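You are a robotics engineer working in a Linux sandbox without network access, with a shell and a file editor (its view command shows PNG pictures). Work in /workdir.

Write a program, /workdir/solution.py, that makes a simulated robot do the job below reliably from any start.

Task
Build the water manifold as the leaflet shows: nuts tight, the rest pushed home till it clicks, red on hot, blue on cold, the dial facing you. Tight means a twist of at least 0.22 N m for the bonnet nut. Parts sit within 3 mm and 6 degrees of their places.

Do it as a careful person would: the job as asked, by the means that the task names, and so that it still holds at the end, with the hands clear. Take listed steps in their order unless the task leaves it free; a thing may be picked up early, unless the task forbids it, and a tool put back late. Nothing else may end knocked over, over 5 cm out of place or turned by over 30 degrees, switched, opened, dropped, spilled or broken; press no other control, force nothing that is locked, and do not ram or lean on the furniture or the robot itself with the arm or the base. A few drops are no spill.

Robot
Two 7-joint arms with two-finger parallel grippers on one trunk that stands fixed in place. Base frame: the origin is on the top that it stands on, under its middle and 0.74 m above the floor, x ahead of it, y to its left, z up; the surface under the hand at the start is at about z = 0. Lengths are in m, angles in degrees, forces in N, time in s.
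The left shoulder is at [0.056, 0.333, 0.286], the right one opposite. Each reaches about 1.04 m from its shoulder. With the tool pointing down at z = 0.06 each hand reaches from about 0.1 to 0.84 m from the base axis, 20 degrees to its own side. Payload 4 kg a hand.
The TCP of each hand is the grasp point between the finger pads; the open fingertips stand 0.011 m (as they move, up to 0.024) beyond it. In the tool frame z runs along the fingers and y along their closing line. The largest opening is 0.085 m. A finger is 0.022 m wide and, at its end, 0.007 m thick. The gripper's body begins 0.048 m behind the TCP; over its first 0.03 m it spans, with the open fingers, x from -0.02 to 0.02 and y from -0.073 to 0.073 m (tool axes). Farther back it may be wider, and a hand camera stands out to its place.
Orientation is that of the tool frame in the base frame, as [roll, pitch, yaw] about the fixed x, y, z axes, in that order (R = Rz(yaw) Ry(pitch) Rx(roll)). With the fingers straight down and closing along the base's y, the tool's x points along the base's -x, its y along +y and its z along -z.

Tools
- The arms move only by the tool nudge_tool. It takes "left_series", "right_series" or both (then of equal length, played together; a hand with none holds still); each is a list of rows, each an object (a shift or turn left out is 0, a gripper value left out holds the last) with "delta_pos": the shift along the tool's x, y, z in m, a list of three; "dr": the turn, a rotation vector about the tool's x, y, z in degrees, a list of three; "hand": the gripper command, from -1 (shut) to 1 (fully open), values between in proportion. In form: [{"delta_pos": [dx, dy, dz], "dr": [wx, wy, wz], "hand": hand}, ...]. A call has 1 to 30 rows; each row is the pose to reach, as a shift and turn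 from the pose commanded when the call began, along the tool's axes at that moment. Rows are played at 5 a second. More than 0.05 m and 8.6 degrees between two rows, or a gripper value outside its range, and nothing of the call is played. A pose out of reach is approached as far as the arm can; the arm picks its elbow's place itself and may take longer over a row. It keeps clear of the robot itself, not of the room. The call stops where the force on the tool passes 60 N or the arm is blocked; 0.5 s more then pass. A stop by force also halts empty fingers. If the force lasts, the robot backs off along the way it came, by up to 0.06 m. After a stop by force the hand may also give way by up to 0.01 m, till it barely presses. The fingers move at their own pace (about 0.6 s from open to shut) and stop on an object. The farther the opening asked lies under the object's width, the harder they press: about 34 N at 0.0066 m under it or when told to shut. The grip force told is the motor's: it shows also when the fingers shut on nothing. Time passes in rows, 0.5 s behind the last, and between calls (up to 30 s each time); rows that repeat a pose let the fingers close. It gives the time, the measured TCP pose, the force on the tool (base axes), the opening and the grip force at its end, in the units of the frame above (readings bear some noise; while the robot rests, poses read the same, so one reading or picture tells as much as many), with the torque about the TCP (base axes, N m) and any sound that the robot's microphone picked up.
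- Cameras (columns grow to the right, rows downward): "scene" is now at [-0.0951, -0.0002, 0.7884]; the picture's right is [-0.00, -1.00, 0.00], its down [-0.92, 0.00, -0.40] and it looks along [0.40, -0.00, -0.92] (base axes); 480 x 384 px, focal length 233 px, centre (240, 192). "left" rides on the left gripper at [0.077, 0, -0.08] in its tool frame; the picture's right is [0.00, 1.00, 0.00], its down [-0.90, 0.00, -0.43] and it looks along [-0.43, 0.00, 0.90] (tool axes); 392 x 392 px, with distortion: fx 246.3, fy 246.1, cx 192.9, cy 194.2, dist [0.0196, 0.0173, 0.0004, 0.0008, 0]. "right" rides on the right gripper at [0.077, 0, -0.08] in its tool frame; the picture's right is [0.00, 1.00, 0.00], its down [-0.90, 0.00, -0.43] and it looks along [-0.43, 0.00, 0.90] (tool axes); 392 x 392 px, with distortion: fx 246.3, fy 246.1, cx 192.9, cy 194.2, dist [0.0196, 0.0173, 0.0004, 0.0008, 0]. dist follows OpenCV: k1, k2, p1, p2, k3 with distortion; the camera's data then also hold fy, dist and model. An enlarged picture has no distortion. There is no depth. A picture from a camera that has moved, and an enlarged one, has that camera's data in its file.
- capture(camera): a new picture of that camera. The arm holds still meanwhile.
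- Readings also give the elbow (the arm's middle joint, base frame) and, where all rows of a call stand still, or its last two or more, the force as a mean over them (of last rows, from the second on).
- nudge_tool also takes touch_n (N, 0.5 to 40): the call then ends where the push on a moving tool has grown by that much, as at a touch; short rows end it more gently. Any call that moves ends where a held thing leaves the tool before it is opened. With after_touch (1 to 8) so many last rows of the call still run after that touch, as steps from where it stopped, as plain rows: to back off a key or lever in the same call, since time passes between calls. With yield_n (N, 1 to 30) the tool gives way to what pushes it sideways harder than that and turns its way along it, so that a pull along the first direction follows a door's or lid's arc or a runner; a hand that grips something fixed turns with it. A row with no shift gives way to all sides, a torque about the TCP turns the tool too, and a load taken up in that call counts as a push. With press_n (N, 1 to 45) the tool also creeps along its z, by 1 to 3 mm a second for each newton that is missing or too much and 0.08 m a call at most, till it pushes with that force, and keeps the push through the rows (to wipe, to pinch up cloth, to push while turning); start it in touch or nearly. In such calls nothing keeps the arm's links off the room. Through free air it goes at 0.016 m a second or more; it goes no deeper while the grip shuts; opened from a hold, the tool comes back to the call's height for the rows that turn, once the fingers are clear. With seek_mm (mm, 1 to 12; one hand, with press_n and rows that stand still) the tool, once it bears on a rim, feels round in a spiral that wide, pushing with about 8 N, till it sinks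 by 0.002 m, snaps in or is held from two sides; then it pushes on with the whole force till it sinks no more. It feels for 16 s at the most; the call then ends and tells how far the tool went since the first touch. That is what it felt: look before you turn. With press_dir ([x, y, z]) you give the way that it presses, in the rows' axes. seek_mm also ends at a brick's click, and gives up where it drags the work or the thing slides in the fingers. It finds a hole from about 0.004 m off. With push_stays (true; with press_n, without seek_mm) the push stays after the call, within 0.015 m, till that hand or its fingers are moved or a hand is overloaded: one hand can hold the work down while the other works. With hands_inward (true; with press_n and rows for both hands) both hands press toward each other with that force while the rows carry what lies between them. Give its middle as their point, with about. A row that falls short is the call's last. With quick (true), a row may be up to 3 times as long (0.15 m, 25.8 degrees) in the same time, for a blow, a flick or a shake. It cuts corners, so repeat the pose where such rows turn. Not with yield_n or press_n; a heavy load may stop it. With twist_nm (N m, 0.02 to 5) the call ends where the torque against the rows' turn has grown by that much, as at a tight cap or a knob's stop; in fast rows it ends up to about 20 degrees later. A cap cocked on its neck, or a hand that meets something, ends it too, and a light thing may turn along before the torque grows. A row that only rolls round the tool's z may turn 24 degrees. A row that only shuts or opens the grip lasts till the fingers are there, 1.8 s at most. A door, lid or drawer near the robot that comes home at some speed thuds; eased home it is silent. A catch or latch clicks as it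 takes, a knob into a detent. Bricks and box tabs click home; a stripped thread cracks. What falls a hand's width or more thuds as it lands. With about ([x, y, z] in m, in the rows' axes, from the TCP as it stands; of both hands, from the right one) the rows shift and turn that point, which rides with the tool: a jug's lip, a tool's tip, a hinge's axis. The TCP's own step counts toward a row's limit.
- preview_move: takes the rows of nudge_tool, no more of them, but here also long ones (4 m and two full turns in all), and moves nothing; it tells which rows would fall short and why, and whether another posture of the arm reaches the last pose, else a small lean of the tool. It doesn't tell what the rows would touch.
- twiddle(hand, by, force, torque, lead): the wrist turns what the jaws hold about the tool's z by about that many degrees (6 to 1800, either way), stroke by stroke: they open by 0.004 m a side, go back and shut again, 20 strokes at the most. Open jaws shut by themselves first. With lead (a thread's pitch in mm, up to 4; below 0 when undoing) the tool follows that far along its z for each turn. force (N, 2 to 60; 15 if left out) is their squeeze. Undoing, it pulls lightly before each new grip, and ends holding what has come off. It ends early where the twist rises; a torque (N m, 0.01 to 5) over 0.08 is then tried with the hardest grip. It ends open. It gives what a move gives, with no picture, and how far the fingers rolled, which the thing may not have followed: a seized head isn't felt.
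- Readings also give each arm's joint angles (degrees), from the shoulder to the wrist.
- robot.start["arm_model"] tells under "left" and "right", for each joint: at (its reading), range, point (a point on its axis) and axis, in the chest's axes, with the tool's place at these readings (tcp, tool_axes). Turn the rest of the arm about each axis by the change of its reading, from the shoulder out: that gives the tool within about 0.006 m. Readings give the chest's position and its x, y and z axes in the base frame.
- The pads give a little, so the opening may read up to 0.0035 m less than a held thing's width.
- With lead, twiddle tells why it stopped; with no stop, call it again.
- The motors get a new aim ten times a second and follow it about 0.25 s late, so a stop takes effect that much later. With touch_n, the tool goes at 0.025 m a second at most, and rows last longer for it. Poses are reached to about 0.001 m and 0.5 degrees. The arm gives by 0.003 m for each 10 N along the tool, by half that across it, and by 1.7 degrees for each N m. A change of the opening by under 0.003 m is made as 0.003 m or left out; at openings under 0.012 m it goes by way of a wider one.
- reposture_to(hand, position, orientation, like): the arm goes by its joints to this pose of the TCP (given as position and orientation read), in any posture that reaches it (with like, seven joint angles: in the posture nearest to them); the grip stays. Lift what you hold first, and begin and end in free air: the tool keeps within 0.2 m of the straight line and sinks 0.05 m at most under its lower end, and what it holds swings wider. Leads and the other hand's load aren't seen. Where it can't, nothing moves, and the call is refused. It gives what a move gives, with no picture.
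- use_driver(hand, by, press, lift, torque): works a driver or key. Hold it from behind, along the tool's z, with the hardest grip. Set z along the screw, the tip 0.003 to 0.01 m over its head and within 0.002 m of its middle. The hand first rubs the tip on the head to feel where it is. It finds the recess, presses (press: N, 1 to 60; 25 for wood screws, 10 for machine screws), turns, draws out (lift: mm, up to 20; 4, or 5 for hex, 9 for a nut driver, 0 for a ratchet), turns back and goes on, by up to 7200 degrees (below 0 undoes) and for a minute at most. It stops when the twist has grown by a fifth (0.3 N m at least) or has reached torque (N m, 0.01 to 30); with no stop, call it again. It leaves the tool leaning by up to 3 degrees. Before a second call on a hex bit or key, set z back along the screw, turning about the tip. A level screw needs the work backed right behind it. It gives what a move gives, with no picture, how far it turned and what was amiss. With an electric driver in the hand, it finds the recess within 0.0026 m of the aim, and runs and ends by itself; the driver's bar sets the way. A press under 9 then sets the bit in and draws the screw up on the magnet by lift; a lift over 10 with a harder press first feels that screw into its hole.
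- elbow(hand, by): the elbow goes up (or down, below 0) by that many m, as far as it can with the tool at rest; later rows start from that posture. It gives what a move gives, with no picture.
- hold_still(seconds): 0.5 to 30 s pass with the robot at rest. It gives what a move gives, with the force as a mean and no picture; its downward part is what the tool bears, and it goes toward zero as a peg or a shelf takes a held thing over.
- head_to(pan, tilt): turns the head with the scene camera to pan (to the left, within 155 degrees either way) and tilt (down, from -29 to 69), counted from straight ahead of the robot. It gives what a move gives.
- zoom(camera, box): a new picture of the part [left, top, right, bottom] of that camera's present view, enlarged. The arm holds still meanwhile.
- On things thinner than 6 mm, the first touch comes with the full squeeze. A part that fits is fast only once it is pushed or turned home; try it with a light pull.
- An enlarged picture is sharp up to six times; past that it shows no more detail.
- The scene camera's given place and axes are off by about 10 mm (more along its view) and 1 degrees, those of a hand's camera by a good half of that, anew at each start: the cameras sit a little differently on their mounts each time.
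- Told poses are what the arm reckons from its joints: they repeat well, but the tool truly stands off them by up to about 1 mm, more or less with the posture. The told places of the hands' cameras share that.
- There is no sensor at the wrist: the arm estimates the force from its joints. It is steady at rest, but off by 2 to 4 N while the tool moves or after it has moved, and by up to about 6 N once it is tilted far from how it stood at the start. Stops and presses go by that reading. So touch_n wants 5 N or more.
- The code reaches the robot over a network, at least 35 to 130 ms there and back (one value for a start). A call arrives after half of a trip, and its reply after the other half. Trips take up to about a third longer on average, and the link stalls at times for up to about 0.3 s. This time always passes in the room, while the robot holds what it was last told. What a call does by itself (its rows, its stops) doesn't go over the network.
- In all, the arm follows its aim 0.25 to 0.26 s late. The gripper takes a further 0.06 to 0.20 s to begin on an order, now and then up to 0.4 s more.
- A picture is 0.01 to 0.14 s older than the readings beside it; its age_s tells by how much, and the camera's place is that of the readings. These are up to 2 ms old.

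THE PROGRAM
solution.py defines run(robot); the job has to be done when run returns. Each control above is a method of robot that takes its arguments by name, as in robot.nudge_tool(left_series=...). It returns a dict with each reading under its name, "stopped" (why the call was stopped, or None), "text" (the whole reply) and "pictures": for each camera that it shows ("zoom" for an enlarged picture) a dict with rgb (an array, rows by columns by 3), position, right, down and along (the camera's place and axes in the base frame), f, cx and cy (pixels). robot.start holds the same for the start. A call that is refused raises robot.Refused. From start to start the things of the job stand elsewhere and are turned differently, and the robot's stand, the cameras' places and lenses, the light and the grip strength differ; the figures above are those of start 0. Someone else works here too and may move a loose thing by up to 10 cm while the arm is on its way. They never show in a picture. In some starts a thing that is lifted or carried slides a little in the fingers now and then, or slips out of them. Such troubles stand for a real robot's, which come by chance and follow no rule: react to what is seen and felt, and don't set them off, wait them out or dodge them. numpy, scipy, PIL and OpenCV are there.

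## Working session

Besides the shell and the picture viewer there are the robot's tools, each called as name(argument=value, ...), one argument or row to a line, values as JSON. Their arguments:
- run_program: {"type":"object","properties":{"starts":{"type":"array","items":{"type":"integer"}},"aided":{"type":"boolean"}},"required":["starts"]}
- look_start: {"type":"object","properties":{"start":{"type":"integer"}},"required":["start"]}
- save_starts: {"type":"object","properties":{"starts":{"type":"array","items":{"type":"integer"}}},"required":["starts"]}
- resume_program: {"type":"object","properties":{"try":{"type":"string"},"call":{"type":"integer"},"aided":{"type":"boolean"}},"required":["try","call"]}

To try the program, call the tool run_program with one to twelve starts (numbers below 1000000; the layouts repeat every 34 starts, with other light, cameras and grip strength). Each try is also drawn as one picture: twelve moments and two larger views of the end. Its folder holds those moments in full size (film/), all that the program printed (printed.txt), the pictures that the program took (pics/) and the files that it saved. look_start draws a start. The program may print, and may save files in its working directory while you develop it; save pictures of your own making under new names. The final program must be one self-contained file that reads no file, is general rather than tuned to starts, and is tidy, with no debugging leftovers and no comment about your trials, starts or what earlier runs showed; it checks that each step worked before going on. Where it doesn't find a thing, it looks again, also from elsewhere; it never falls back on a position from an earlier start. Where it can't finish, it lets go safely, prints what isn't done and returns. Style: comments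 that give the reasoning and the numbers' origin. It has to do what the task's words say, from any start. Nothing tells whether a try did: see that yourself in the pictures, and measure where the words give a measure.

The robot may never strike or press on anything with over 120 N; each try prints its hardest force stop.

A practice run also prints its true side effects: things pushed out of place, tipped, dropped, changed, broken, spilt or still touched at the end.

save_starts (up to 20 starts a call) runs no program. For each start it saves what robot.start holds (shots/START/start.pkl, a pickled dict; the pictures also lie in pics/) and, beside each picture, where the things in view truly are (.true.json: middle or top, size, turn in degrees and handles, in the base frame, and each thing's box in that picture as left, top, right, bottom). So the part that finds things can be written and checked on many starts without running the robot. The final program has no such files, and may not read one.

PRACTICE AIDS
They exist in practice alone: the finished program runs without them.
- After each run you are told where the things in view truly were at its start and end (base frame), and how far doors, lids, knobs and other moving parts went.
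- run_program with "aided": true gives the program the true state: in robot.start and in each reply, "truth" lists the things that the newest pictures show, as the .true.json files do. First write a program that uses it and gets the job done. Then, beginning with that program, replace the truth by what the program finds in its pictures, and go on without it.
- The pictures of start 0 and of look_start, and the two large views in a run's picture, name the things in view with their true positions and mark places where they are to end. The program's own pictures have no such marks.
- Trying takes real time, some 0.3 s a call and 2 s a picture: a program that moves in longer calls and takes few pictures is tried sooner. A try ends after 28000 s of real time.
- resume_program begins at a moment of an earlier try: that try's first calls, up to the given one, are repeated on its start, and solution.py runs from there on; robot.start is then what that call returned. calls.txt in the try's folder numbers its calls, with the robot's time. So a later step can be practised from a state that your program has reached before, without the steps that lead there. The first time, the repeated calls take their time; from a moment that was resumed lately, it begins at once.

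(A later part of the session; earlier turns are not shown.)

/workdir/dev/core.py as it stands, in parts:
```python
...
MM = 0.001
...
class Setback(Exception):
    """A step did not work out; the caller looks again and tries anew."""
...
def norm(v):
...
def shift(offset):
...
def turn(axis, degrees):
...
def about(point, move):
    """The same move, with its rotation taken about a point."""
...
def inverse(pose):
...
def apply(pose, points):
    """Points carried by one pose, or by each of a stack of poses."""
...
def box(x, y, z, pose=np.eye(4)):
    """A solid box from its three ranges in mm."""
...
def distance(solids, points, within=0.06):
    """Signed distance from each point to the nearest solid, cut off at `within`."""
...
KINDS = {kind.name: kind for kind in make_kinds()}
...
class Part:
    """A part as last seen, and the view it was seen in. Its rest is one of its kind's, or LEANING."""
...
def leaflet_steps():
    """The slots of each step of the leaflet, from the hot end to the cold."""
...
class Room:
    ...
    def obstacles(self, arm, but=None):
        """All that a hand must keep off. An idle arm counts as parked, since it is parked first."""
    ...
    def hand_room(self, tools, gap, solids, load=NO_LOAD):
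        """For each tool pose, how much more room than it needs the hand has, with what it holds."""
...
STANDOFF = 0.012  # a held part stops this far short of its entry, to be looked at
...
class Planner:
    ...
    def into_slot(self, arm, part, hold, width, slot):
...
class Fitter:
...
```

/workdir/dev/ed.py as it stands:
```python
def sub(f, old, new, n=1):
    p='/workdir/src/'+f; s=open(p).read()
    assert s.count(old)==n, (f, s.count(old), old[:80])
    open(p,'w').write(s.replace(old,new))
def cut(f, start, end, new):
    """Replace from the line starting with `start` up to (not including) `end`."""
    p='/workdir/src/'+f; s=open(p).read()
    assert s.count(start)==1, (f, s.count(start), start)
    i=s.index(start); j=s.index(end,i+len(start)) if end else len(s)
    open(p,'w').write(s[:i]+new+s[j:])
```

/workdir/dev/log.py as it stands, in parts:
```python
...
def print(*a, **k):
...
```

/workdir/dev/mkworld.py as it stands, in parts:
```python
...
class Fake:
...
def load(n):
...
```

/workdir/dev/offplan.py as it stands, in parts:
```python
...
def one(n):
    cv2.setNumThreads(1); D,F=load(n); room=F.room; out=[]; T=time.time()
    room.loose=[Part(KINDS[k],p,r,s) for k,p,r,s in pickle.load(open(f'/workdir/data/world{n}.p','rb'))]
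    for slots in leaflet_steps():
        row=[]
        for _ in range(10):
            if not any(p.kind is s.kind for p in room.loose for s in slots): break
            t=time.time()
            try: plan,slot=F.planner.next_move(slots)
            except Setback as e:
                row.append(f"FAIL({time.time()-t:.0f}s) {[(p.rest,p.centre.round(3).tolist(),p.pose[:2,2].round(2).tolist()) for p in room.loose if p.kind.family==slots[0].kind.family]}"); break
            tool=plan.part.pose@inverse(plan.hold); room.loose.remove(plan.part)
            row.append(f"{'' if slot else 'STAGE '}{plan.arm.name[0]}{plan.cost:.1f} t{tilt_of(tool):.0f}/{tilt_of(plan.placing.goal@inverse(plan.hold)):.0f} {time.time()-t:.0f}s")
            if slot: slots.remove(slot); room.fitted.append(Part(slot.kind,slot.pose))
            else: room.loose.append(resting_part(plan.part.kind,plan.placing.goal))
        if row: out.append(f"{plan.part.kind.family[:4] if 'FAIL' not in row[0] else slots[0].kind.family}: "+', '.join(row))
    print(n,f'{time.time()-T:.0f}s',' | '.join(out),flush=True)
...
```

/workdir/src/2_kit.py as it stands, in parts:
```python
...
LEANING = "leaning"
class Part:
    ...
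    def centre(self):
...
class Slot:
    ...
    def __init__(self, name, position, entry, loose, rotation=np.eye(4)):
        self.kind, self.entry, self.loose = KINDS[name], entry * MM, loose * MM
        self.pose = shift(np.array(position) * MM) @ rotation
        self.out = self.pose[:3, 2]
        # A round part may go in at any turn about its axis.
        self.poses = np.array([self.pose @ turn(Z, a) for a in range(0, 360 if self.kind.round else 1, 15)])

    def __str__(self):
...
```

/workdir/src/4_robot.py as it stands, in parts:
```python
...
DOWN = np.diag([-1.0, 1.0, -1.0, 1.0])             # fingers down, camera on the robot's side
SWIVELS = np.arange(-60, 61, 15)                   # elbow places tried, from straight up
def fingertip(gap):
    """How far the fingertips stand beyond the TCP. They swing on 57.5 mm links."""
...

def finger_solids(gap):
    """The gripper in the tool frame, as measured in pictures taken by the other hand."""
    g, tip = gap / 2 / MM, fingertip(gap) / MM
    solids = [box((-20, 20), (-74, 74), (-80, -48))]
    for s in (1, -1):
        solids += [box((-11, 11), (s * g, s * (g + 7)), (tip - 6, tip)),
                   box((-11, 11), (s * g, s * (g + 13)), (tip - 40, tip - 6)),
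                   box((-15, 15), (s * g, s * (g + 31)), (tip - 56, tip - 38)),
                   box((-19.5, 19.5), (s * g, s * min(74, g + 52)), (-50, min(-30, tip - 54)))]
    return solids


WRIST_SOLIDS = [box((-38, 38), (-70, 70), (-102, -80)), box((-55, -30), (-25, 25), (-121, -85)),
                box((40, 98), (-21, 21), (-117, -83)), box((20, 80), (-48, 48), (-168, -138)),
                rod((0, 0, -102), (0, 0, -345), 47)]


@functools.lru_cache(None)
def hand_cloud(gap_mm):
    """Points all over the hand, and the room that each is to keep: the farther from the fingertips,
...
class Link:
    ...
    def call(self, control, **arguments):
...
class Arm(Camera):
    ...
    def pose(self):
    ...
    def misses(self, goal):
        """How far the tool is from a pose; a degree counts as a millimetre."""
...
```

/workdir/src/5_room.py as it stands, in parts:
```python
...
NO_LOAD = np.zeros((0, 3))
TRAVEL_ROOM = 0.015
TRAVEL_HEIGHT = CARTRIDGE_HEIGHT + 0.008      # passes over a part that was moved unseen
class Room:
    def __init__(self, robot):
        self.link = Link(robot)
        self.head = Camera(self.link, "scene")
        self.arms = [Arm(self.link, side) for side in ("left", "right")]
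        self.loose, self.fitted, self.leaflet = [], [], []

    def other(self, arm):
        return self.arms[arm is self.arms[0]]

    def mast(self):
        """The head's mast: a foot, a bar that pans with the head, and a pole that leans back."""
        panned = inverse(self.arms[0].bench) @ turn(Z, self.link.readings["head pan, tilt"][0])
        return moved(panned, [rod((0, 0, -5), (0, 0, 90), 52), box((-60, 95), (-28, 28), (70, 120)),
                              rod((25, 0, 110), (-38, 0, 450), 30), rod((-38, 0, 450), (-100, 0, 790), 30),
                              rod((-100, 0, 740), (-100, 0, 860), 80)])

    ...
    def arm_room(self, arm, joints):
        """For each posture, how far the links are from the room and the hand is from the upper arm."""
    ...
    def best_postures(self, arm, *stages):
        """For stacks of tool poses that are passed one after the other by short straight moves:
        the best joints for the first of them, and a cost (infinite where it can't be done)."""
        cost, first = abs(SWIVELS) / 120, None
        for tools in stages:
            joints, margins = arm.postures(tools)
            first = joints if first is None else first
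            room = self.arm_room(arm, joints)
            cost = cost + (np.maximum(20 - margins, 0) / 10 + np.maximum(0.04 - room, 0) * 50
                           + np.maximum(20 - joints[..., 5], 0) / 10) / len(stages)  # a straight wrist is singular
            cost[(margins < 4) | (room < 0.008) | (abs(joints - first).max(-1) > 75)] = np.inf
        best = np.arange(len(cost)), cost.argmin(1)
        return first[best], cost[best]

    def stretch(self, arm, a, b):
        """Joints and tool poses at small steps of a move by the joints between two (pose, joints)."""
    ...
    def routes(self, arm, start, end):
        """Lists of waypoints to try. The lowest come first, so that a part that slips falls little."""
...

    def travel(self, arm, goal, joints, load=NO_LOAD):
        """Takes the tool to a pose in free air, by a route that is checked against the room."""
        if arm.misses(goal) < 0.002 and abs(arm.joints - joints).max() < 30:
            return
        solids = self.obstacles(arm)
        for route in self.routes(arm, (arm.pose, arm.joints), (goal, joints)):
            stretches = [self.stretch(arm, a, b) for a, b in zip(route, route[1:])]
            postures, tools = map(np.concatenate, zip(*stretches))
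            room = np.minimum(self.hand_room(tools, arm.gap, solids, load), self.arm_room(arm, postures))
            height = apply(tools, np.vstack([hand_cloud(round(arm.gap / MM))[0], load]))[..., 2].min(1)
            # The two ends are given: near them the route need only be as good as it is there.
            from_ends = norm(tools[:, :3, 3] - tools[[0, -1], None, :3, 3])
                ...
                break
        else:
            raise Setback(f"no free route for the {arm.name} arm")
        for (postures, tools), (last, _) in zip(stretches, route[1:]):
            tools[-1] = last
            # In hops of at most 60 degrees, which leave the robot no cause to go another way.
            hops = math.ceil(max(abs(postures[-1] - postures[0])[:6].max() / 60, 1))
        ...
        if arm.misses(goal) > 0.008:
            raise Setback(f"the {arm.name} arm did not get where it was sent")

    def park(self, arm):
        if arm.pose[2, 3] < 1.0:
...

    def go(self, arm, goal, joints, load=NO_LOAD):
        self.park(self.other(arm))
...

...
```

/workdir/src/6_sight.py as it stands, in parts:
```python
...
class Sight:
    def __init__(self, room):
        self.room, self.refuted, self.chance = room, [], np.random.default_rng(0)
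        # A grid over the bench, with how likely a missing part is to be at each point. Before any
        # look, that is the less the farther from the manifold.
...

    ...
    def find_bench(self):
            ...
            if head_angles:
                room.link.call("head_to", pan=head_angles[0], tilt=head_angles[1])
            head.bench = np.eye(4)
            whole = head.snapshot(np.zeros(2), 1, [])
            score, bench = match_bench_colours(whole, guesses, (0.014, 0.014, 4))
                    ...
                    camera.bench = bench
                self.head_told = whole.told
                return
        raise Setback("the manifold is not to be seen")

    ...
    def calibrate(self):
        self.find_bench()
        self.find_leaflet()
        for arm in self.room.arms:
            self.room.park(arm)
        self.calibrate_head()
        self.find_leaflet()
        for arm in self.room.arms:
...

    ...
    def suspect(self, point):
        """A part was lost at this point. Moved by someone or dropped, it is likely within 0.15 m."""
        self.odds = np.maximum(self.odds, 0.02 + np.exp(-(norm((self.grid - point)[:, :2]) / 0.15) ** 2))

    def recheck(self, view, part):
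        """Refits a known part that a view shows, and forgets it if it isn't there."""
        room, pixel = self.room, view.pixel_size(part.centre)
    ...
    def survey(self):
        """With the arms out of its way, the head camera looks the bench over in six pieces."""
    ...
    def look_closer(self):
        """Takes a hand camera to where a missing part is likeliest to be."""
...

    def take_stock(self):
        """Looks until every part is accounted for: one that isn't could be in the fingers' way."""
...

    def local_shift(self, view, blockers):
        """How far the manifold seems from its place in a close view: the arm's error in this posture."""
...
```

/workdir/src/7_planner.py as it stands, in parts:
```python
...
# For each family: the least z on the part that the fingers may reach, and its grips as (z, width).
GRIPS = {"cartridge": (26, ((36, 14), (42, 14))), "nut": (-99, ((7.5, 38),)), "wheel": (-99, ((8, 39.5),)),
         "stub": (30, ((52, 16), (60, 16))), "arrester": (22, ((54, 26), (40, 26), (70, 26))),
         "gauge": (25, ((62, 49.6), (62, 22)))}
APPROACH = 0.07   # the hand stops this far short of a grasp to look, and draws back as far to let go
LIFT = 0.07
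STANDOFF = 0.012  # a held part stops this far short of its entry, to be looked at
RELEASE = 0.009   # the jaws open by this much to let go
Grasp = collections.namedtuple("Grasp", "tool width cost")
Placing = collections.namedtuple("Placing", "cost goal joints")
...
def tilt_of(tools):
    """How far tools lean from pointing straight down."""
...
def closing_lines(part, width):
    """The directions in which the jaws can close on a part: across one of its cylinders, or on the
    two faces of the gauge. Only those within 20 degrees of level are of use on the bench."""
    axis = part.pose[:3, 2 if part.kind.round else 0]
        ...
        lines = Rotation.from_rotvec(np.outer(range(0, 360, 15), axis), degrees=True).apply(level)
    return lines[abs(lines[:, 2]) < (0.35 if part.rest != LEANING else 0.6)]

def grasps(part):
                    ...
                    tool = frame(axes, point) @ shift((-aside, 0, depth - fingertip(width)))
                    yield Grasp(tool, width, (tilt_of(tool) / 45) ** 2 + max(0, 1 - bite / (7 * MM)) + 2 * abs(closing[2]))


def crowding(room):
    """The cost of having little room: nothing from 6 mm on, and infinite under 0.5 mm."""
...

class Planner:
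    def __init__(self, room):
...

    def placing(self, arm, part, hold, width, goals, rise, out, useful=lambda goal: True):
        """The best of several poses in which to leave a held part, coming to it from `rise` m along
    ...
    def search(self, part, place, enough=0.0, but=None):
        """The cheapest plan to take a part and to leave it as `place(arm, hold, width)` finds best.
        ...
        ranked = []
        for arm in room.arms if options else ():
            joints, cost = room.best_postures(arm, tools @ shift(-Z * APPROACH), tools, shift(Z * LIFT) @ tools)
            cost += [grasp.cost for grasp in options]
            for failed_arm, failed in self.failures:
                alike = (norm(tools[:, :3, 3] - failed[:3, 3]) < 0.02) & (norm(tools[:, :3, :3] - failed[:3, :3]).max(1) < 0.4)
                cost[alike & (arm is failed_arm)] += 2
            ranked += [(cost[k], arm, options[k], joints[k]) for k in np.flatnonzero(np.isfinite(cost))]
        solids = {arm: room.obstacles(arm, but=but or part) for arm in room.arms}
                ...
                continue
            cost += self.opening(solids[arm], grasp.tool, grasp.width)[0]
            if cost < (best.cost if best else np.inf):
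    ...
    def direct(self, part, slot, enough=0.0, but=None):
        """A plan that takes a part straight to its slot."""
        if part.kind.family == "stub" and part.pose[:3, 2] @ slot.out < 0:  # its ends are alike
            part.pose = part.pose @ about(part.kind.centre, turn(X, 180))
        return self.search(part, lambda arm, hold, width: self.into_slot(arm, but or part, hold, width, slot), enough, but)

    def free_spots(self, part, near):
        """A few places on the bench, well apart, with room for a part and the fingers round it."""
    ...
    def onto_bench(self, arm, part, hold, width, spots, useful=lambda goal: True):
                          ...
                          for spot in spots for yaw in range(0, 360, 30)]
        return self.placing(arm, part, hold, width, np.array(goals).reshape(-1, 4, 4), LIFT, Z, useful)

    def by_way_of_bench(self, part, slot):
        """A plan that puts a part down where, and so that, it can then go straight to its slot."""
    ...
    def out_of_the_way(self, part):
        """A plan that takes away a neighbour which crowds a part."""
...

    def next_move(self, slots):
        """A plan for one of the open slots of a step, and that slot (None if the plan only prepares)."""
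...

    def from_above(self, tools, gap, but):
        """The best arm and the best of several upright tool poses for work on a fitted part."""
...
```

```bash
cd /workdir && f=runs/019_start0/log.txt; sed -n '414,464p;619,686p' $f | cut -c1-175 | sed 's/the force on the tool.*//'
```

```text
 204    881   433      =next_move (Plan(2.5 left <red valve wheel upright [-234.8  349.2    9.5] s0.84> w40 tilt 30/30), <wheel@135>) 
 204    881   433      pick Plan(2.5 left <red valve wheel upright [-234.8  349.2    9.5] s0.84> w40 tilt 30/30)
 204    881   433        travel left [[-204.   379.9   88.3] z[-0.35, -0.35, -0.87]] arr(7,) arr(0, 3)
 208    888   436        . view left pick
 209    889   437        . nudge l n3  p[-203.4  379.5   89.2] gap 56.7 f[-0.7  2.1 -0.1]
 210    893   438        . nudge l n17 {'touch_n': 8} p[-227.8  354.4   27.4] gap 56.7 f[-0.5  1.7  0.1]
 211    895   439        . nudge l n2  p[-227.8  354.4   27.3] gap 38.5 f[-0.3  1.6  0.5]
 211    895   439        hold_at_rest Plan(2.5 left <red valve wheel upright [-233.9  348.7    9.5] s0.79> w40 tilt 30/30)
 212    895   440          . view left hold_at_rest
 212    895   440          judge settle red valve wheel moved [0.4 0.2 0. ] turned [0. 0. 0.] score 0.83 seen 1.00
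 212    895   440        =hold_at_rest [[ 6.9 -0.1 27.6] z[-0.5, 0.0, -0.87]] 
 213    897   441        . nudge l n8  p[-228.1  354.6   97.1] gap 38.8 f[-0.1  1.3 -0.9]
 213    897   441      =pick True 
 213    897   441      fit Plan(2.5 left <red valve wheel upright [-233.9  348.7    9.5] s0.79> w40 tilt 30/30) <wheel@135>
 213    897   441        put_in <wheel@135>
 213    897   441          carry fn 0.024 [   0.    0. 1000.]
 213    897   441            travel left [[ -2.1 127.2 153.3] z[0.13, 0.48, -0.87]] arr(7,) arr(89, 3)
 217    906   447            measure_hold
 218    906   448              . view left measure_hold
 218    906   448              judge measure_hold red valve wheel moved [ 0. -0. -0.] turned [0. 0. 0.] score 0.66 seen 0.99
 218    906   448              judge <genexpr> red valve wheel moved [ 0.1  0.3 -0.4] turned [ 0.1 -0.1  0. ] score 0.66 seen 0.99
 218    906   448              judge <genexpr> red valve wheel moved [ 0.2  0.2 -0.4] turned [ 0.7 -0.7  0. ] score 0.67 seen 0.95
 218    906   448            =measure_hold view 
 218    906   448          =carry ([[  0.  134.7 102. ] z[0.0, 0.0, 1.0]], view) 
 218    906   448          local_shift view list44
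 218    906   448          =local_shift [0.1 1.  0. ] 
 218    906   448          offer left <wheel@135> [[ -2.  128.2 129.4] z[0.13, 0.48, -0.87]]
 219    908   449            . nudge l n5 {'touch_n': 8} p[ -2.1 128.6 144.1] gap 38.5 f[-1.3 -0.3  0.8]
 220    911   451            . nudge l n13 {'touch_n': 10} p[ -1.6 128.2 130.7] gap 38.8 f[-1.2  3.8  4.8]
 220    911   451          push left [   -0.    -0. -1000.] 20
 221    913   453            . nudge l n15 {'touch_n': 20} p[ -1.6 128.2 130.6] gap 38.5 f[-1.3  2.5  2.9] stopped in row 10 (left hand): 
 221    913   453          let_go
 222    914   454            . nudge l n2  p[ -1.6 127.3 130.7] gap 48.3 f[-0.4  1.2  1.2]
 223    917   454            . nudge l n8  p[-10.8  93.8 191.1] gap 48.3 f[0.5 0.8 1.2]
 223    917   454        =put_in False 
 223    917   454        inspect left <wheel@135> <red valve wheel leaning [ -0.1 134.7 111.5] s1.00>
 224    917   455          . view left inspect
 224    917   455          judge inspect red valve wheel moved [-0.2  0.2  1.5] turned [0. 0. 0.] score 0.87 seen 1.00
 224    917   455        =inspect ([[ -0.2 134.9 103.5] z[0.0, 0.0, 1.0]], 0.8729676, 1) 
 224    917   455        press_home <wheel@135> <red valve wheel leaning [ -0.1 134.7 111.5] s1.00>
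 224    917   455          go_above arr(24, 4, 4) 0 <red valve wheel leaning [ -0.1 134.7 111.5] s1.00>
 224    917   455            travel left [[  0.  134.7 222.2] z[0.0, 0.0, -1.0]] arr(7,) arr(0, 3)
 226    920   456            . nudge l n2  p[ -0.1 134.4 222.8] gap 0.0 f[-0.8 -0.   0.7]
 226    920   456          =go_above (left, [[  0.  134.7 152.2] z[0.0, 0.0, -1.0]]) 
 227    924   457          . nudge l n17 {'touch_n': 8} p[ -0.  134.9 151.5] gap 0.0 f[-2.1  1.9  1.7]
 228    927   459          . nudge l n14 {'touch_n': 8} p[ -0.1 134.7 146.5] gap 0.0 f[-2.6  1.8  1.5] stopped in row 11 (left hand): 
 228    927   459          push left [   -0.    -0. -1000.] 34
 229    931   461            . nudge l n22 {'touch_n': 34} p[  0.1 134.7 145.4] gap 0.0 f[-0.8  1.8  1.8] heard: snap stopped in row 17 (left hand): 
 230    933   461          . nudge l n3  p[ -0.1 134.9 152. ] gap 0.0 f[-1.2  1.  -1.6]
 231    934   462          . nudge l n6  p[ -0.1 134.5 222.1] gap 0.0 f[-1.   3.4  0. ]
 231    934   462      take_stock
 308   1104   551      =next_move (Plan(0.0 right <red pipe stub lying [-136.6  203.7   16. ] s0.86> w16 tilt 0/0), <stub@135>) 
 308   1104   551      pick Plan(0.0 right <red pipe stub lying [-136.6  203.7   16. ] s0.86> w16 tilt 0/0)
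 308   1104   551        travel right [[-138.6  203.7   98.4] z[-0.0, -0.0, -1.0]] arr(7,) arr(0, 3)
 311   1116   556        . view right pick
 312   1117   557        . nudge r n3  p[-139.6  204.5   98.2] gap 31.8 f[0.4 0.2 0.2]
 313   1121   558        . nudge r n16 {'touch_n': 8} p[-138.8  203.3   28.7] gap 31.8 f[ 1.1 -0.  -0.9]
 314   1122   558        . nudge r n2  p[-138.8  203.2   28.8] gap 15.7 f[-0.1 -0.8 -1. ]
 314   1122   558        hold_at_rest Plan(0.0 right <red pipe stub lying [-136.9  203.8   16. ] s0.89> w16 tilt 0/0)
 315   1122   559          . view right hold_at_rest
 315   1122   559          judge settle red pipe stub moved [0.2 0.  0. ] turned [-1.5  0.   0. ] score 0.77 seen 0.82
 315   1122   559        =hold_at_rest [[-52.2   2.   12.7] z[1.0, -0.03, 0.0]] 
 316   1125   560        . nudge r n8  p[-138.8  203.3   99.1] gap 15.7 f[ 0.7 -0.3 -0.6]
 316   1125   560      =pick True 
 316   1125   560      fit Plan(0.0 right <red pipe stub lying [-136.9  203.8   16. ] s0.89> w16 tilt 0/0) <stub@135>
 316   1125   560        put_in <stub@135>
 316   1125   560          carry fn 0.0328 [-1000.     0.     0.]
 316   1125   560            travel right [[-110.5  134.1   58.4] z[-0.0, -0.0, -1.0]] arr(7,) arr(100, 3)
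 319   1129   562            measure_hold
 320   1129   563              . view right measure_hold
 320   1129   563              judge measure_hold red pipe stub moved [-0. -0. -0.] turned [0. 0. 0.] score 0.81 seen 0.82
 320   1129   563              judge <genexpr> red pipe stub moved [ 1.3 -0.2 -1.1] turned [ 0.  -0.1 -0. ] score 0.77 seen 1.00
 320   1129   563              judge <genexpr> red pipe stub moved [ 2.5 -0.8 -4.4] turned [-0.   3.   0.1] score 0.84 seen 1.00
 320   1129   563            =measure_hold view 
 320   1129   563          =carry ([[-25.5 134.7  45.6] z[-1.0, 0.0, 0.0]], view) 
 320   1129   563          local_shift view list44
 320   1129   563          =local_shift [1.4 0.2 0. ] 
 320   1129   563          offer right <stub@135> [[-76.3 134.3  58.4] z[-0.0, -0.0, -1.0]]
 321   1131   564            . nudge r n5 {'touch_n': 8} p[-99.9 133.9  58.5] gap 15.7 f[-0.3  0.6 -0.2]
 322   1135   567            . nudge r n18 {'touch_n': 10} p[-78.9 135.2  58.3] gap 15.7 f[-3.6  1.8 -0.4]
 322   1135   567          push right [1000.   -0.   -0.] 20
 323   1138   569            . nudge r n15 {'touch_n': 20} p[-77.4 135.1  58.2] gap 15.7 f[-18.   -1.8   3.2] heard: snap
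 323   1138   569          let_go
 324   1140   570            . nudge r n2  p[-77.2 134.8  58.1] gap 25.2 f[-0.9  1.  -0.5]
 325   1142   571            . nudge r n8  p[-63.7 134.5 128.8] gap 25.2 f[ 1.1 -0.9 -0.1]
 325   1142   571        =put_in True 
 325   1142   571        inspect right <stub@135> <red pipe stub leaning [-75.5 134.7  45.6] s1.00>
 326   1142   571          . view right inspect
 326   1142   571          judge inspect red pipe stub moved [-0.2  0.4 -0.1] turned [0. 0. 0.] score 0.91 seen 0.75
 326   1142   571        =inspect ([[-25.7 135.1  45.5] z[-1.0, 0.0, 0.0]], 0.91268426, 0.75) 
 326   1142   571      take_stock
 326   1142   571      =take_stock  missing []
 326   1142   571      next_move (<stub@68>, <stub@-68>, <stub@-135>)
 326   1142   572      =next_move (Plan(0.1 left <red pipe stub lying [-137.1 -201.7   16. ] s0.93> w16 tilt 0/15), <stub@68>) 
 326   1142   572      pick Plan(0.1 left <red pipe stub lying [-137.1 -201.7   16. ] s0.93> w16 tilt 0/15)
 326   1142   572        travel right [[ -17.5 -376.  1150.7] z[0.85, -0.0, 0.53]] arr(7,)
 329   1148   574        travel left [[-139.1 -201.7   98.4] z[-0.0, 0.0, -1.0]] arr(7,) arr(0, 3)
 332   1160   578        . view left pick
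 333   1162   580        . nudge l n3  p[-138.  -201.9   98.2] gap 31.8 f[-0.4  1.4  1.5]
 334   1166   581        . nudge l n16 {'touch_n': 8} p[-139.1 -202.8   28.9] gap 31.8 f[-1.3  3.6  0.6]
 335   1167   581        . nudge l n2  p[-139.1 -202.8   28.8] gap 15.7 f[-1.3  3.6  0.6]
 335   1167   581        hold_at_rest Plan(0.1 left <red pipe stub lying [-136.3 -202.3   16. ] s0.92> w16 tilt 0/15)
 336   1167   582          . view left hold_at_rest
 336   1167   582          judge settle red pipe stub moved [0.  0.4 0. ] turned [-1.1  0.  -0. ] score 0.71 seen 0.97
 336   1167   582        =hold_at_rest [[-52.9   1.6  12.5] z[1.0, -0.02, 0.0]] 
 337   1169   583        . nudge l n8  p[-139.2 -202.4   98.9] gap 15.7 f[-1.   1.9  0. ]
 337   1169   583      =pick True 
 337   1169   583      fit Plan(0.1 left <red pipe stub lying [-136.3 -202.3   16. ] s0.92> w16 tilt 0/15) <stub@68>
 337   1169   583        put_in <stub@68>
 337   1169   583          carry fn 0.0328 [-1000.     0.     0.]
 337   1169   583            travel left [[-111.2   63.9   57.8] z[-0.0, 0.26, -0.97]] arr(7,) arr(100, 3)
 337   1169   584            !travel: no free route for the left arm
 337   1169   584          !carry: no free route for the left arm
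 337   1169   584        !put_in: no free route for the left arm
 337   1169   584      !fit: no free route for the left arm
 337   1169   584      PRINT Setback: no free route for the left arm.
 337   1169   584      put_down fn
 337   1169   584        carry fn 0.07 [   0.    0. 1000.]
 337   1169   584        !carry: the red pipe stub sits too badly in the fingers
```

```bash
cd /workdir && head -c 600 runs/019_start0/calls.txt; echo; tail -n 3 runs/019_start0/calls.txt | cut -c1-200; python - <<'EOF'
import sys; sys.path.insert(0,'dev')
from mkworld import *
D=pickle.load(open('runs/019_start0/views.pkl','rb'))
F=Fitter(Fake(D['start'])); room=F.room
for a,b,c in zip(room.arms,D['bench'],D['correction']): a.bench=b; a.correction=c
v=D['views'][-1]; room.leaflet=v['leaflet']; room.loose=[Part(KINDS[k],p,r,s) for k,p,r,s in v['loose']]; room.fitted=[Part(KINDS[k],p) for k,p in v['fitted']]
arm=room.arms[0]; name,hold=v['held'] or ('red pipe stub',None)
part=min(room.loose,key=lambda p:norm(p.centre-(-.137,-.202,.016))); 
hold=inverse(v['tool'])@part.pose
if part.kind.name=='red pipe stub': room.loose.remove(part)
slot=leaflet_steps()[3][1]; pl=F.planner.into_slot(arm,part,hold,.016,slot); goal=shift(slot.out*(slot.entry+STANDOFF))@pl.goal@inverse(hold); print(goal[:3,3],pl.cost)
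sol=room.obstacles(arm); load=apply(hold,part.kind.hull)
T=np.array([shift(Z*h)@goal for h in np.arange(0,.14,.01)])
print(room.hand_room(T,.016,sol,load)*1000); print(room.hand_room(T,.016,sol)*1000)
EOF
```

```text
1 0.2 s zoom
2 2.6 s zoom
3 6.2 s reposture_to
4 9.0 s reposture_to
5 17.4 s reposture_to
6 17.5 s zoom
7 17.8 s zoom
8 21.2 s reposture_to
9 23.8 s reposture_to
10 23.9 s zoom
11 28.4 s reposture_to
12 28.5 s zoom
13 31.5 s reposture_to
14 31.6 s zoom
15 37.9 s reposture_to
16 38.0 s zoom
17 42.9 s reposture_to
18 43.0 s zoom
19 46.0 s reposture_to
20 48.8 s reposture_to
21 51.0 s reposture_to
22 53.6 s reposture_to
23 53.7 s zoom
24 57.5 s reposture_to
25 57.6 s zoom
26 60.4 s reposture_to
27 60.5 s zoom
28 67.1 s reposture_to
29 67.2 s zoom
30 72.2 s reposture_to
31 72.2 s zoom
32 75.0 s re
337 1169.3 s nudge_tool
338 1175.6 s reposture_to
339 1178.6 s reposture_to
[-0.1104  0.099   0.0783] 0.4462073125402513
[12.     12.     12.     15.0223 22.4872 23.     23.     23.     23.     23.     23.     23.     23.     23.     23.    ]
[13.7022 22.3895 23.     23.     23.     23.     23.     23.     23.     23.     23.     23.     23.     23.     23.    ]
```

```bash
cd /workdir && python - <<'EOF'
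import sys; sys.path.insert(0,'dev')
from ed import *
# ---- kit: slots keep their state; a stub's ends are alike
sub('2_kit.py','''        # A round part may go in at any turn about its axis.
        self.poses = np.array([self.pose @ turn(Z, a) for a in range(0, 360 if self.kind.round else 1, 15)])
''','''        # A round part may go in at any turn about its axis, and a stub with either end.
        self.poses = np.array([self.pose @ turn(Z, a) for a in range(0, 360 if self.kind.round else 1, 15)])
        if self.kind.family == "stub":
            self.poses = np.vstack([self.poses, self.poses @ about(self.kind.centre, turn(X, 180))])
        self.part, self.done, self.tries = None, False, 0  # the tries are those to make it fast
''')
# ---- robot: linkage as slanted links
cut('4_robot.py','def finger_solids(gap):','WRIST_SOLIDS','''def finger_solids(gap):
    """The gripper in the tool frame, as measured in pictures taken by the other hand."""
    def link(a, b, half_width, half_thickness):
        a, b = np.array([0, *a]), np.array([0, *b])
        middle = shift((a + b) / 2 * MM) @ turn(X, math.degrees(math.atan2(a[1] - b[1], b[2] - a[2])))
        return box(*np.outer((half_width, half_thickness, norm(b - a) / 2 + 4), (-1, 1)), middle)

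    g, tip = gap / 2 / MM, fingertip(gap) / MM
    solids = [box((-20, 20), (-64 - g / 4, 64 + g / 4), (-82, -64))]
    for s in (1, -1):
        solids += [box((-11, 11), (s * g, s * (g + 7)), (tip - 6, tip)),
                   box((-11, 11), (s * g, s * (g + 13)), (tip - 40, tip - 6)),
                   box((-15, 15), (s * g, s * (g + 31)), (tip - 56, tip - 40)),
                   link((s * (g + 25.5), tip - 51), (s * (57 + g / 4), -66), 15, 7),
                   link((s * (g + 7.5), tip - 44.5), (s * 13, -77), 19.5, 6)]
    return solids


''')
# ---- room
sub('5_room.py','''        self.loose, self.fitted, self.leaflet = [], [], []
''','''        self.loose, self.fitted, self.leaflet = [], [], []
        self.pan, self.tilt = self.link.readings["head pan, tilt"]
        self.failures = []  # (arm, tool pose) of places that it did not get to, or that led nowhere
''')
sub('5_room.py','''turn(Z, self.link.readings["head pan, tilt"][0])''','''turn(Z, self.pan)''')
sub('5_room.py','''        cost, first = abs(SWIVELS) / 120, None
''','''        cost, first = np.tile(abs(SWIVELS) / 120, (len(stages[0]), 1)), None
        for failed in (failed for failed_arm, failed in self.failures if failed_arm is arm):
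            cost[(norm(stages[0] - failed)[:, :3].max(1) < 0.4) & (norm((stages[0] - failed)[:, :3, 3]) < 0.04)] += 2
''')
cut('5_room.py','    def travel(self','        for (postures, tools), (last, _) in','''    def find_route(self, arm, goal, joints, load):
        """The first route with room to spare, or else the best of those that touch nothing."""
        solids, best = self.obstacles(arm), (-np.inf, None)
        for route in self.routes(arm, (arm.pose, arm.joints), (goal, joints)):
            postures, tools = map(np.concatenate, zip(*(self.stretch(arm, a, b) for a, b in zip(route, route[1:]))))
            room = np.minimum(self.hand_room(tools, arm.gap, solids, load), self.arm_room(arm, postures))
            height = apply(tools, np.vstack([hand_cloud(round(arm.gap / MM))[0], load]))[..., 2].min(1)
            # The two ends are given: near them the route need only be as good as it is there.
            from_ends = norm(tools[:, :3, 3] - tools[[0, -1], None, :3, 3])

            def spare(have, wanted, slope):
                return (have - np.minimum((have[[0, -1], None] - 0.002 + slope * from_ends).min(0), wanted)).min()

            worth = min(spare(room, TRAVEL_ROOM, 0.1), 0.2 * spare(height, TRAVEL_HEIGHT, 0.5))
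            if worth >= 0:
                return route
            if spare(room, 0.003, 0.02) >= 0:
                best = max(best, (worth - 0.001 * len(route), route), key=lambda option: option[0])
        return best[1]

    def travel(self, arm, goal, joints, load=NO_LOAD):
        """Takes the tool to a pose in free air, by a route that is checked against the room."""
        if arm.misses(goal) < 0.002 and abs(arm.joints - joints).max() < 30:
            return
        self.failures.append((arm, goal))  # until it has arrived
        route = self.find_route(arm, goal, joints, load)
        if not route:
            raise Setback(f"there is no free route for the {arm.name} arm")
        for first, last in zip(route, route[1:]):
            postures, tools = self.stretch(arm, first, last)
            tools[-1] = last[0]
''')
sub('5_room.py','''        for (postures, tools), (last, _) in zip(stretches, route[1:]):
            tools[-1] = last
''','')
sub('5_room.py','''            raise Setback(f"the {arm.name} arm did not get where it was sent")
''','''            raise Setback(f"the {arm.name} arm did not get where it was sent")
        self.failures.pop()
''')
sub('5_room.py','''    def go(self, arm''','''    def turn_head(self, pan, tilt):
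        if (pan, tilt) != (self.pan, self.tilt):
            for arm in self.arms:
                self.park(arm)
            self.link.call("head_to", pan=float(pan), tilt=float(tilt))
            self.pan, self.tilt = pan, tilt

    def go(self, arm''')
# ---- sight
sub('6_sight.py','''                room.link.call("head_to", pan=head_angles[0], tilt=head_angles[1])
''','''                room.link.call("head_to", pan=head_angles[0], tilt=head_angles[1])
                room.pan, room.tilt = head_angles
''')
sub('6_sight.py','''                self.head_told = whole.told
''','''                self.head_told, self.head_angles = whole.told, (room.pan, room.tilt)
''')
sub('6_sight.py','''        for arm in self.room.arms:
            self.room.park(arm)
        points =''','''        for arm in self.room.arms:
            self.room.park(arm)
        self.room.turn_head(*self.head_angles)
        points =''')
cut('6_sight.py','    def take_stock(self):','    def local_shift','''    def take_stock(self, wanted):
        """Looks for missing parts: at length for the wanted kinds, and briefly for any other that
        has just been lost, since it could be in the fingers' way."""
        for look in range(30):
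            missing = self.missing()
            if not (set(missing) & set(wanted) or missing and self.alerted and look < 8):
                break
            try:
                self.look_closer() if look else self.survey()
            except Setback as setback:
                print(f"A view of the bench is left out: {setback}.")
        self.alerted = False

''')
sub('6_sight.py','''        self.room, self.refuted, self.chance = room, [], np.random.default_rng(0)
''','''        self.room, self.refuted, self.alerted, self.chance = room, [], True, np.random.default_rng(0)
''')
sub('6_sight.py','''/ 0.15) ** 2))

    def recheck''','''/ 0.15) ** 2))
        self.alerted = True

    def recheck''')
# ---- planner
cut('7_planner.py','GRIPS = {','STANDOFF','''GRIPS = {"cartridge": (26, ((36, 14), (42, 14))), "nut": (-99, ((7.5, 38),)), "wheel": (-99, ((8, 39.5),)),
         "stub": (-99, [(z, 16) for z in (50, 36, 64, 18, 82)]), "arrester": (22, [(z, 26) for z in (54, 40, 68, 80)]),
         "gauge": (25, ((62, 49.6), (62, 22)))}
APPROACH = 0.07   # the hand stops this far short of a grasp to look, and draws back as far to let go
LIFT = 0.012      # a part goes straight up this far, which clears a cradle's pegs, and then draws back
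''')
sub('7_planner.py','''    two faces of the gauge. Only those within 20 degrees of level are of use on the bench."""''','''    two faces of the gauge. Only those within 30 degrees of level are of use on the bench."""''')
sub('7_planner.py','''    return lines[abs(lines[:, 2]) < (0.35 if part.rest != LEANING else 0.6)]''','''    return lines[abs(lines[:, 2]) < 0.55]''')
sub('7_planner.py','''                    yield Grasp(tool, width, (tilt_of(tool) / 45) ** 2 + max(0, 1 - bite / (7 * MM)) + 2 * abs(closing[2]))
''','''                    yield Grasp(tool, width, (tilt_of(tool) / 45) ** 2 + max(0, 1 - bite / (7 * MM)) + 2 * abs(closing[2])
                                + (abs(z / MM - grips[0][0]) / 35) ** 2)
''')
cut('7_planner.py','class Planner:','    def placing(','''def way_in(tools):
    """The ends of the straight moves by which a hand takes a part: it comes from the first."""
    return tools @ shift(-Z * APPROACH), tools, shift(Z * LIFT) @ tools @ shift(-Z * APPROACH)


class Planner:
    def __init__(self, room):
        self.room = room

    def opening(self, solids, part, tool, width):
        """The cost of the best opening with which to go down to a grasp and lift it, and that opening."""
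        down = np.array([tool @ shift(-Z * APPROACH * share) for share in (0, 0.15, 0.35, 0.65, 1)])
        up = shift(Z * LIFT) @ down
        closed, best = self.room.hand_room(up, width, solids).min(), (np.inf, 0)
        # The part may have been touching its neighbours, but it must not be drawn through them.
        if closed > 0 and distance(solids, apply(up[1:] @ inverse(tool) @ part.pose, part.kind.hull), 0.01).min() > -1.5 * MM:
            for margin, cost in ((8, 0), (5, 0.3), (2.5, 1)):  # mm a side; a close look is good to about 1
                gap = width + 2 * margin * MM
                if cost < best[0]:
                    best = min(best, (cost + crowding(min(closed, self.room.hand_room(down, gap, solids).min())), gap))
        return best

''')
cut('7_planner.py','        for arm in room.arms if options else ():','            ranked += ','''        for arm in room.arms if options else ():
            joints, cost = room.best_postures(arm, *way_in(tools))
            cost += [grasp.cost for grasp in options]
''')
sub('7_planner.py','self.opening(solids[arm], grasp.tool','self.opening(solids[arm], part, grasp.tool')
sub('7_planner.py','''        if part.kind.family == "stub" and part.pose[:3, 2] @ slot.out < 0:  # its ends are alike
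            part.pose = part.pose @ about(part.kind.centre, turn(X, 180))
''','')
sub('7_planner.py','''        return self.placing(arm, part, hold, width, np.array(goals).reshape(-1, 4, 4), LIFT, Z, useful)
''','''        goals = np.array(goals).reshape(-1, 4, 4)
        # Where the fingertips reach past the part, it has to drop the last few millimetres.
        drop = np.maximum(2.5 * MM - apply(goals @ inverse(hold), fingertip_corners(width))[..., 2].min(1), 0)
        goals[:, 2, 3] += drop
        return self.placing(arm, part, hold, width, goals[drop < 0.012], APPROACH, Z, useful)

    def anyhow(self, arm, part, hold, width):
        """A way to be rid of a part however it sits in the fingers: they point down, over a free spot."""
        lowest = max(fingertip(width) + 3 * MM, apply(hold, part.kind.hull)[:, 2].max())
        goals = [shift(spot + Z * lowest) @ turn(Z, yaw) @ DOWN @ hold
                 for spot in self.free_spots(part, arm.pose[:3, 3]) for yaw in range(0, 360, 30)]
        return self.placing(arm, part, hold, width, np.array(goals).reshape(-1, 4, 4), APPROACH, Z)
''')
sub('4_robot.py','def finger_solids(gap):','''def fingertip_corners(gap):
    return np.array([(x, y, fingertip(gap)) for x in (-0.011, 0.011) for y in (-gap / 2 - 0.012, gap / 2 + 0.012)])


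def finger_solids(gap):''')
cut('7_planner.py','    def next_move(self, slots):','    def from_above','''    def straight_move(self, pairs):
        """The first good plan that takes a part straight to its slot, or else the best one."""
        best = None
        for part, slot in pairs:
            plan = self.direct(part, slot)
            if plan and (not best or plan.cost < best[0].cost):
                best = plan, slot
            if plan and plan.cost < 5:
                break
        return best

    def preparing_move(self, pairs):
        for prepare in (self.by_way_of_bench, lambda part, _: self.out_of_the_way(part)):
            for part, slot in dict(reversed(pairs)).items():
                if plan := prepare(part, slot):
                    return plan, None
        return None

    def next_move(self, slots):
        """A plan for one of the empty slots of a step, and that slot (None if the plan only prepares).
        If the bar on the head's mast is what is in the way, the head is turned."""
        room, pairs = self.room, []
        for kind in dict.fromkeys(slot.kind for slot in slots):
            parts = sorted((part for part in room.loose if part.kind is kind), key=lambda part: -part.centre[1])
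            # Parts and slots are paired in their order along the bench, so that none has far to go.
            pairs += [(abs(i - j), part, slot) for i, part in enumerate(parts)
                      for j, slot in enumerate(slot for slot in slots if slot.kind is kind)]
        pairs = [pair[1:] for pair in sorted(pairs, key=lambda pair: pair[0])]
        if not pairs:
            raise Setback(f"no {slots[0].kind.name} is to be found")
        near_mast = distance(room.mast(), np.array([part.centre for part, _ in pairs]), 0.2).min() < 0.2
        present = room.pan
        for find in (self.straight_move, self.preparing_move):
            for pan in [present] + [-75, 75] * bool(near_mast):
                room.pan = pan
                move = find(pairs)
                room.pan = present
                if move:
                    room.turn_head(pan, room.tilt)
                    return move
        raise Setback(f"no way was found to fetch {slots[0]}")

    def early_move(self, steps):
        """A plan that takes a part out from beside the manifold, if the parts that go on before it
        would leave the hand no room there."""
        room, now, ahead = self.room, self.room.fitted, []
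        for slots in steps:
            for part in (part for part in room.loose if part.kind in [slot.kind for slot in slots]):
                room.fitted = ahead
                shut_in = not self.search(part, lambda *_: Placing(0, None, None), enough=np.inf)
                room.fitted = now
                if shut_in and (plan := self.by_way_of_bench(part, next(slot for slot in slots if slot.kind is part.kind))):
                    return plan
            ahead = ahead + [Part(slot.kind, slot.pose) for slot in slots]
        return None

''')
EOF
sed -i 's/room.fitted.append(Part(slot.kind,slot.pose))/room.fitted.append(Part(slot.kind,slot.pose))/; s/^    for slots in leaflet_steps():/    F.room.turn_head=lambda p,t:(out.append(f"PAN{p}") if p!=room.pan else 0,setattr(room,"pan",p))\n    t=time.time(); e=F.planner.early_move(leaflet_steps()); out.append(f"early {e and (e.part.kind.family,e.part.centre.round(2).tolist())} {time.time()-t:.0f}s")\n    for slots in leaflet_steps():/' dev/offplan.py; dev/build.sh; timeout 570 python dev/offplan.py 1 4 8 0 15 16
```

```text
1 5s early None 1s | cart: l0.0 t0/0 0s, r0.1 t0/0 0s | nut: r0.3 t0/0 0s, l0.3 t0/0 0s, l0.3 t0/0 0s | whee: l0.2 t0/0 0s, l0.6 t15/15 0s, r0.3 t0/0 0s | stub: r0.3 t0/0 0s, l0.7 t15/0 0s, r0.4 t0/30 0s, l2.0 t30/0 1s | arre: l4.7 t21/75 1s
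8 18s early None 2s | cart: r0.5 t15/15 1s, l0.0 t0/0 1s, l0.0 t0/0 0s | nut: l0.6 t15/15 0s, l0.3 t0/0 0s, l0.3 t0/0 0s, r0.3 t0/0 0s | whee: r1.3 t30/30 0s, l0.8 t15/15 0s, r0.6 t15/15 0s, l0.6 t15/15 0s | stub: r0.0 t0/0 0s, l0.1 t0/15 0s, r0.2 t0/0 0s, l0.0 t0/0 0s | arre: l4.2 t15/75 2s, l6.8 t15/90 2s | gaug: STAGE r0.2 t15/15 6s, l6.4 t60/33 2s
4 26s early None 7s | cart: r0.5 t15/15 0s, r0.0 t0/0 0s, r0.0 t0/0 1s, r0.5 t15/15 0s | nut: r0.3 t0/0 0s, l0.3 t0/0 0s, l0.6 t15/15 0s, r0.3 t0/0 0s | whee: r1.0 t15/15 0s, r0.2 t0/0 0s, r0.6 t15/15 0s, r0.4 t0/0 0s | PAN-75 | stub: l0.8 t21/15 0s, r0.8 t0/30 0s, r0.1 t0/0 2s, l1.0 t21/21 3s | arre: r3.2 t47/45 2s, r2.9 t30/60 2s | gaug: STAGE r0.2 t15/15 3s, r2.3 t60/33 2s
0 5s early None 2s | cart: r0.0 t0/0 0s, r0.0 t0/0 0s, l0.0 t0/0 1s, l0.7 t15/15 0s | nut: l0.6 t15/15 0s, r0.9 t15/15 0s, l0.6 t15/15 0s | whee: l2.3 t30/30 0s, r0.2 t0/0 0s, r0.7 t15/15 0s | stub: r0.0 t0/0 0s, l0.1 t0/15 0s, r0.2 t0/0 0s
15 10s early None 3s | cart: l0.0 t0/0 0s, r0.0 t0/0 0s, r0.0 t0/0 1s | nut: l0.6 t15/15 0s, l0.3 t0/0 0s, l0.6 t15/15 0s, r0.4 t0/0 0s | whee: l0.6 t15/15 0s, r0.2 t0/0 0s | stub: r0.0 t0/0 0s, l0.6 t15/0 0s, l0.3 t15/15 0s, l1.1 t15/15 0s | arre: l3.6 t30/60 2s, r4.2 t60/30 1s | gaug: r1.0 t30/30 0s
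16 12s early None 3s | cart: r1.4 t30/30 1s, l0.0 t0/0 0s | nut: l0.6 t15/15 0s, r0.4 t0/0 0s, r1.3 t30/30 1s, l0.3 t0/0 0s | whee: r0.6 t15/15 0s, r0.4 t0/0 0s, l0.2 t0/0 0s, l0.2 t0/0 0s | stub: r0.7 t15/15 0s, r0.2 t15/15 0s, r0.8 t15/0 0s, l0.0 t0/0 0s | arre: l3.0 t15/75 2s, r3.2 t15/75 2s | gaug: r3.6 t60/34 2s
```

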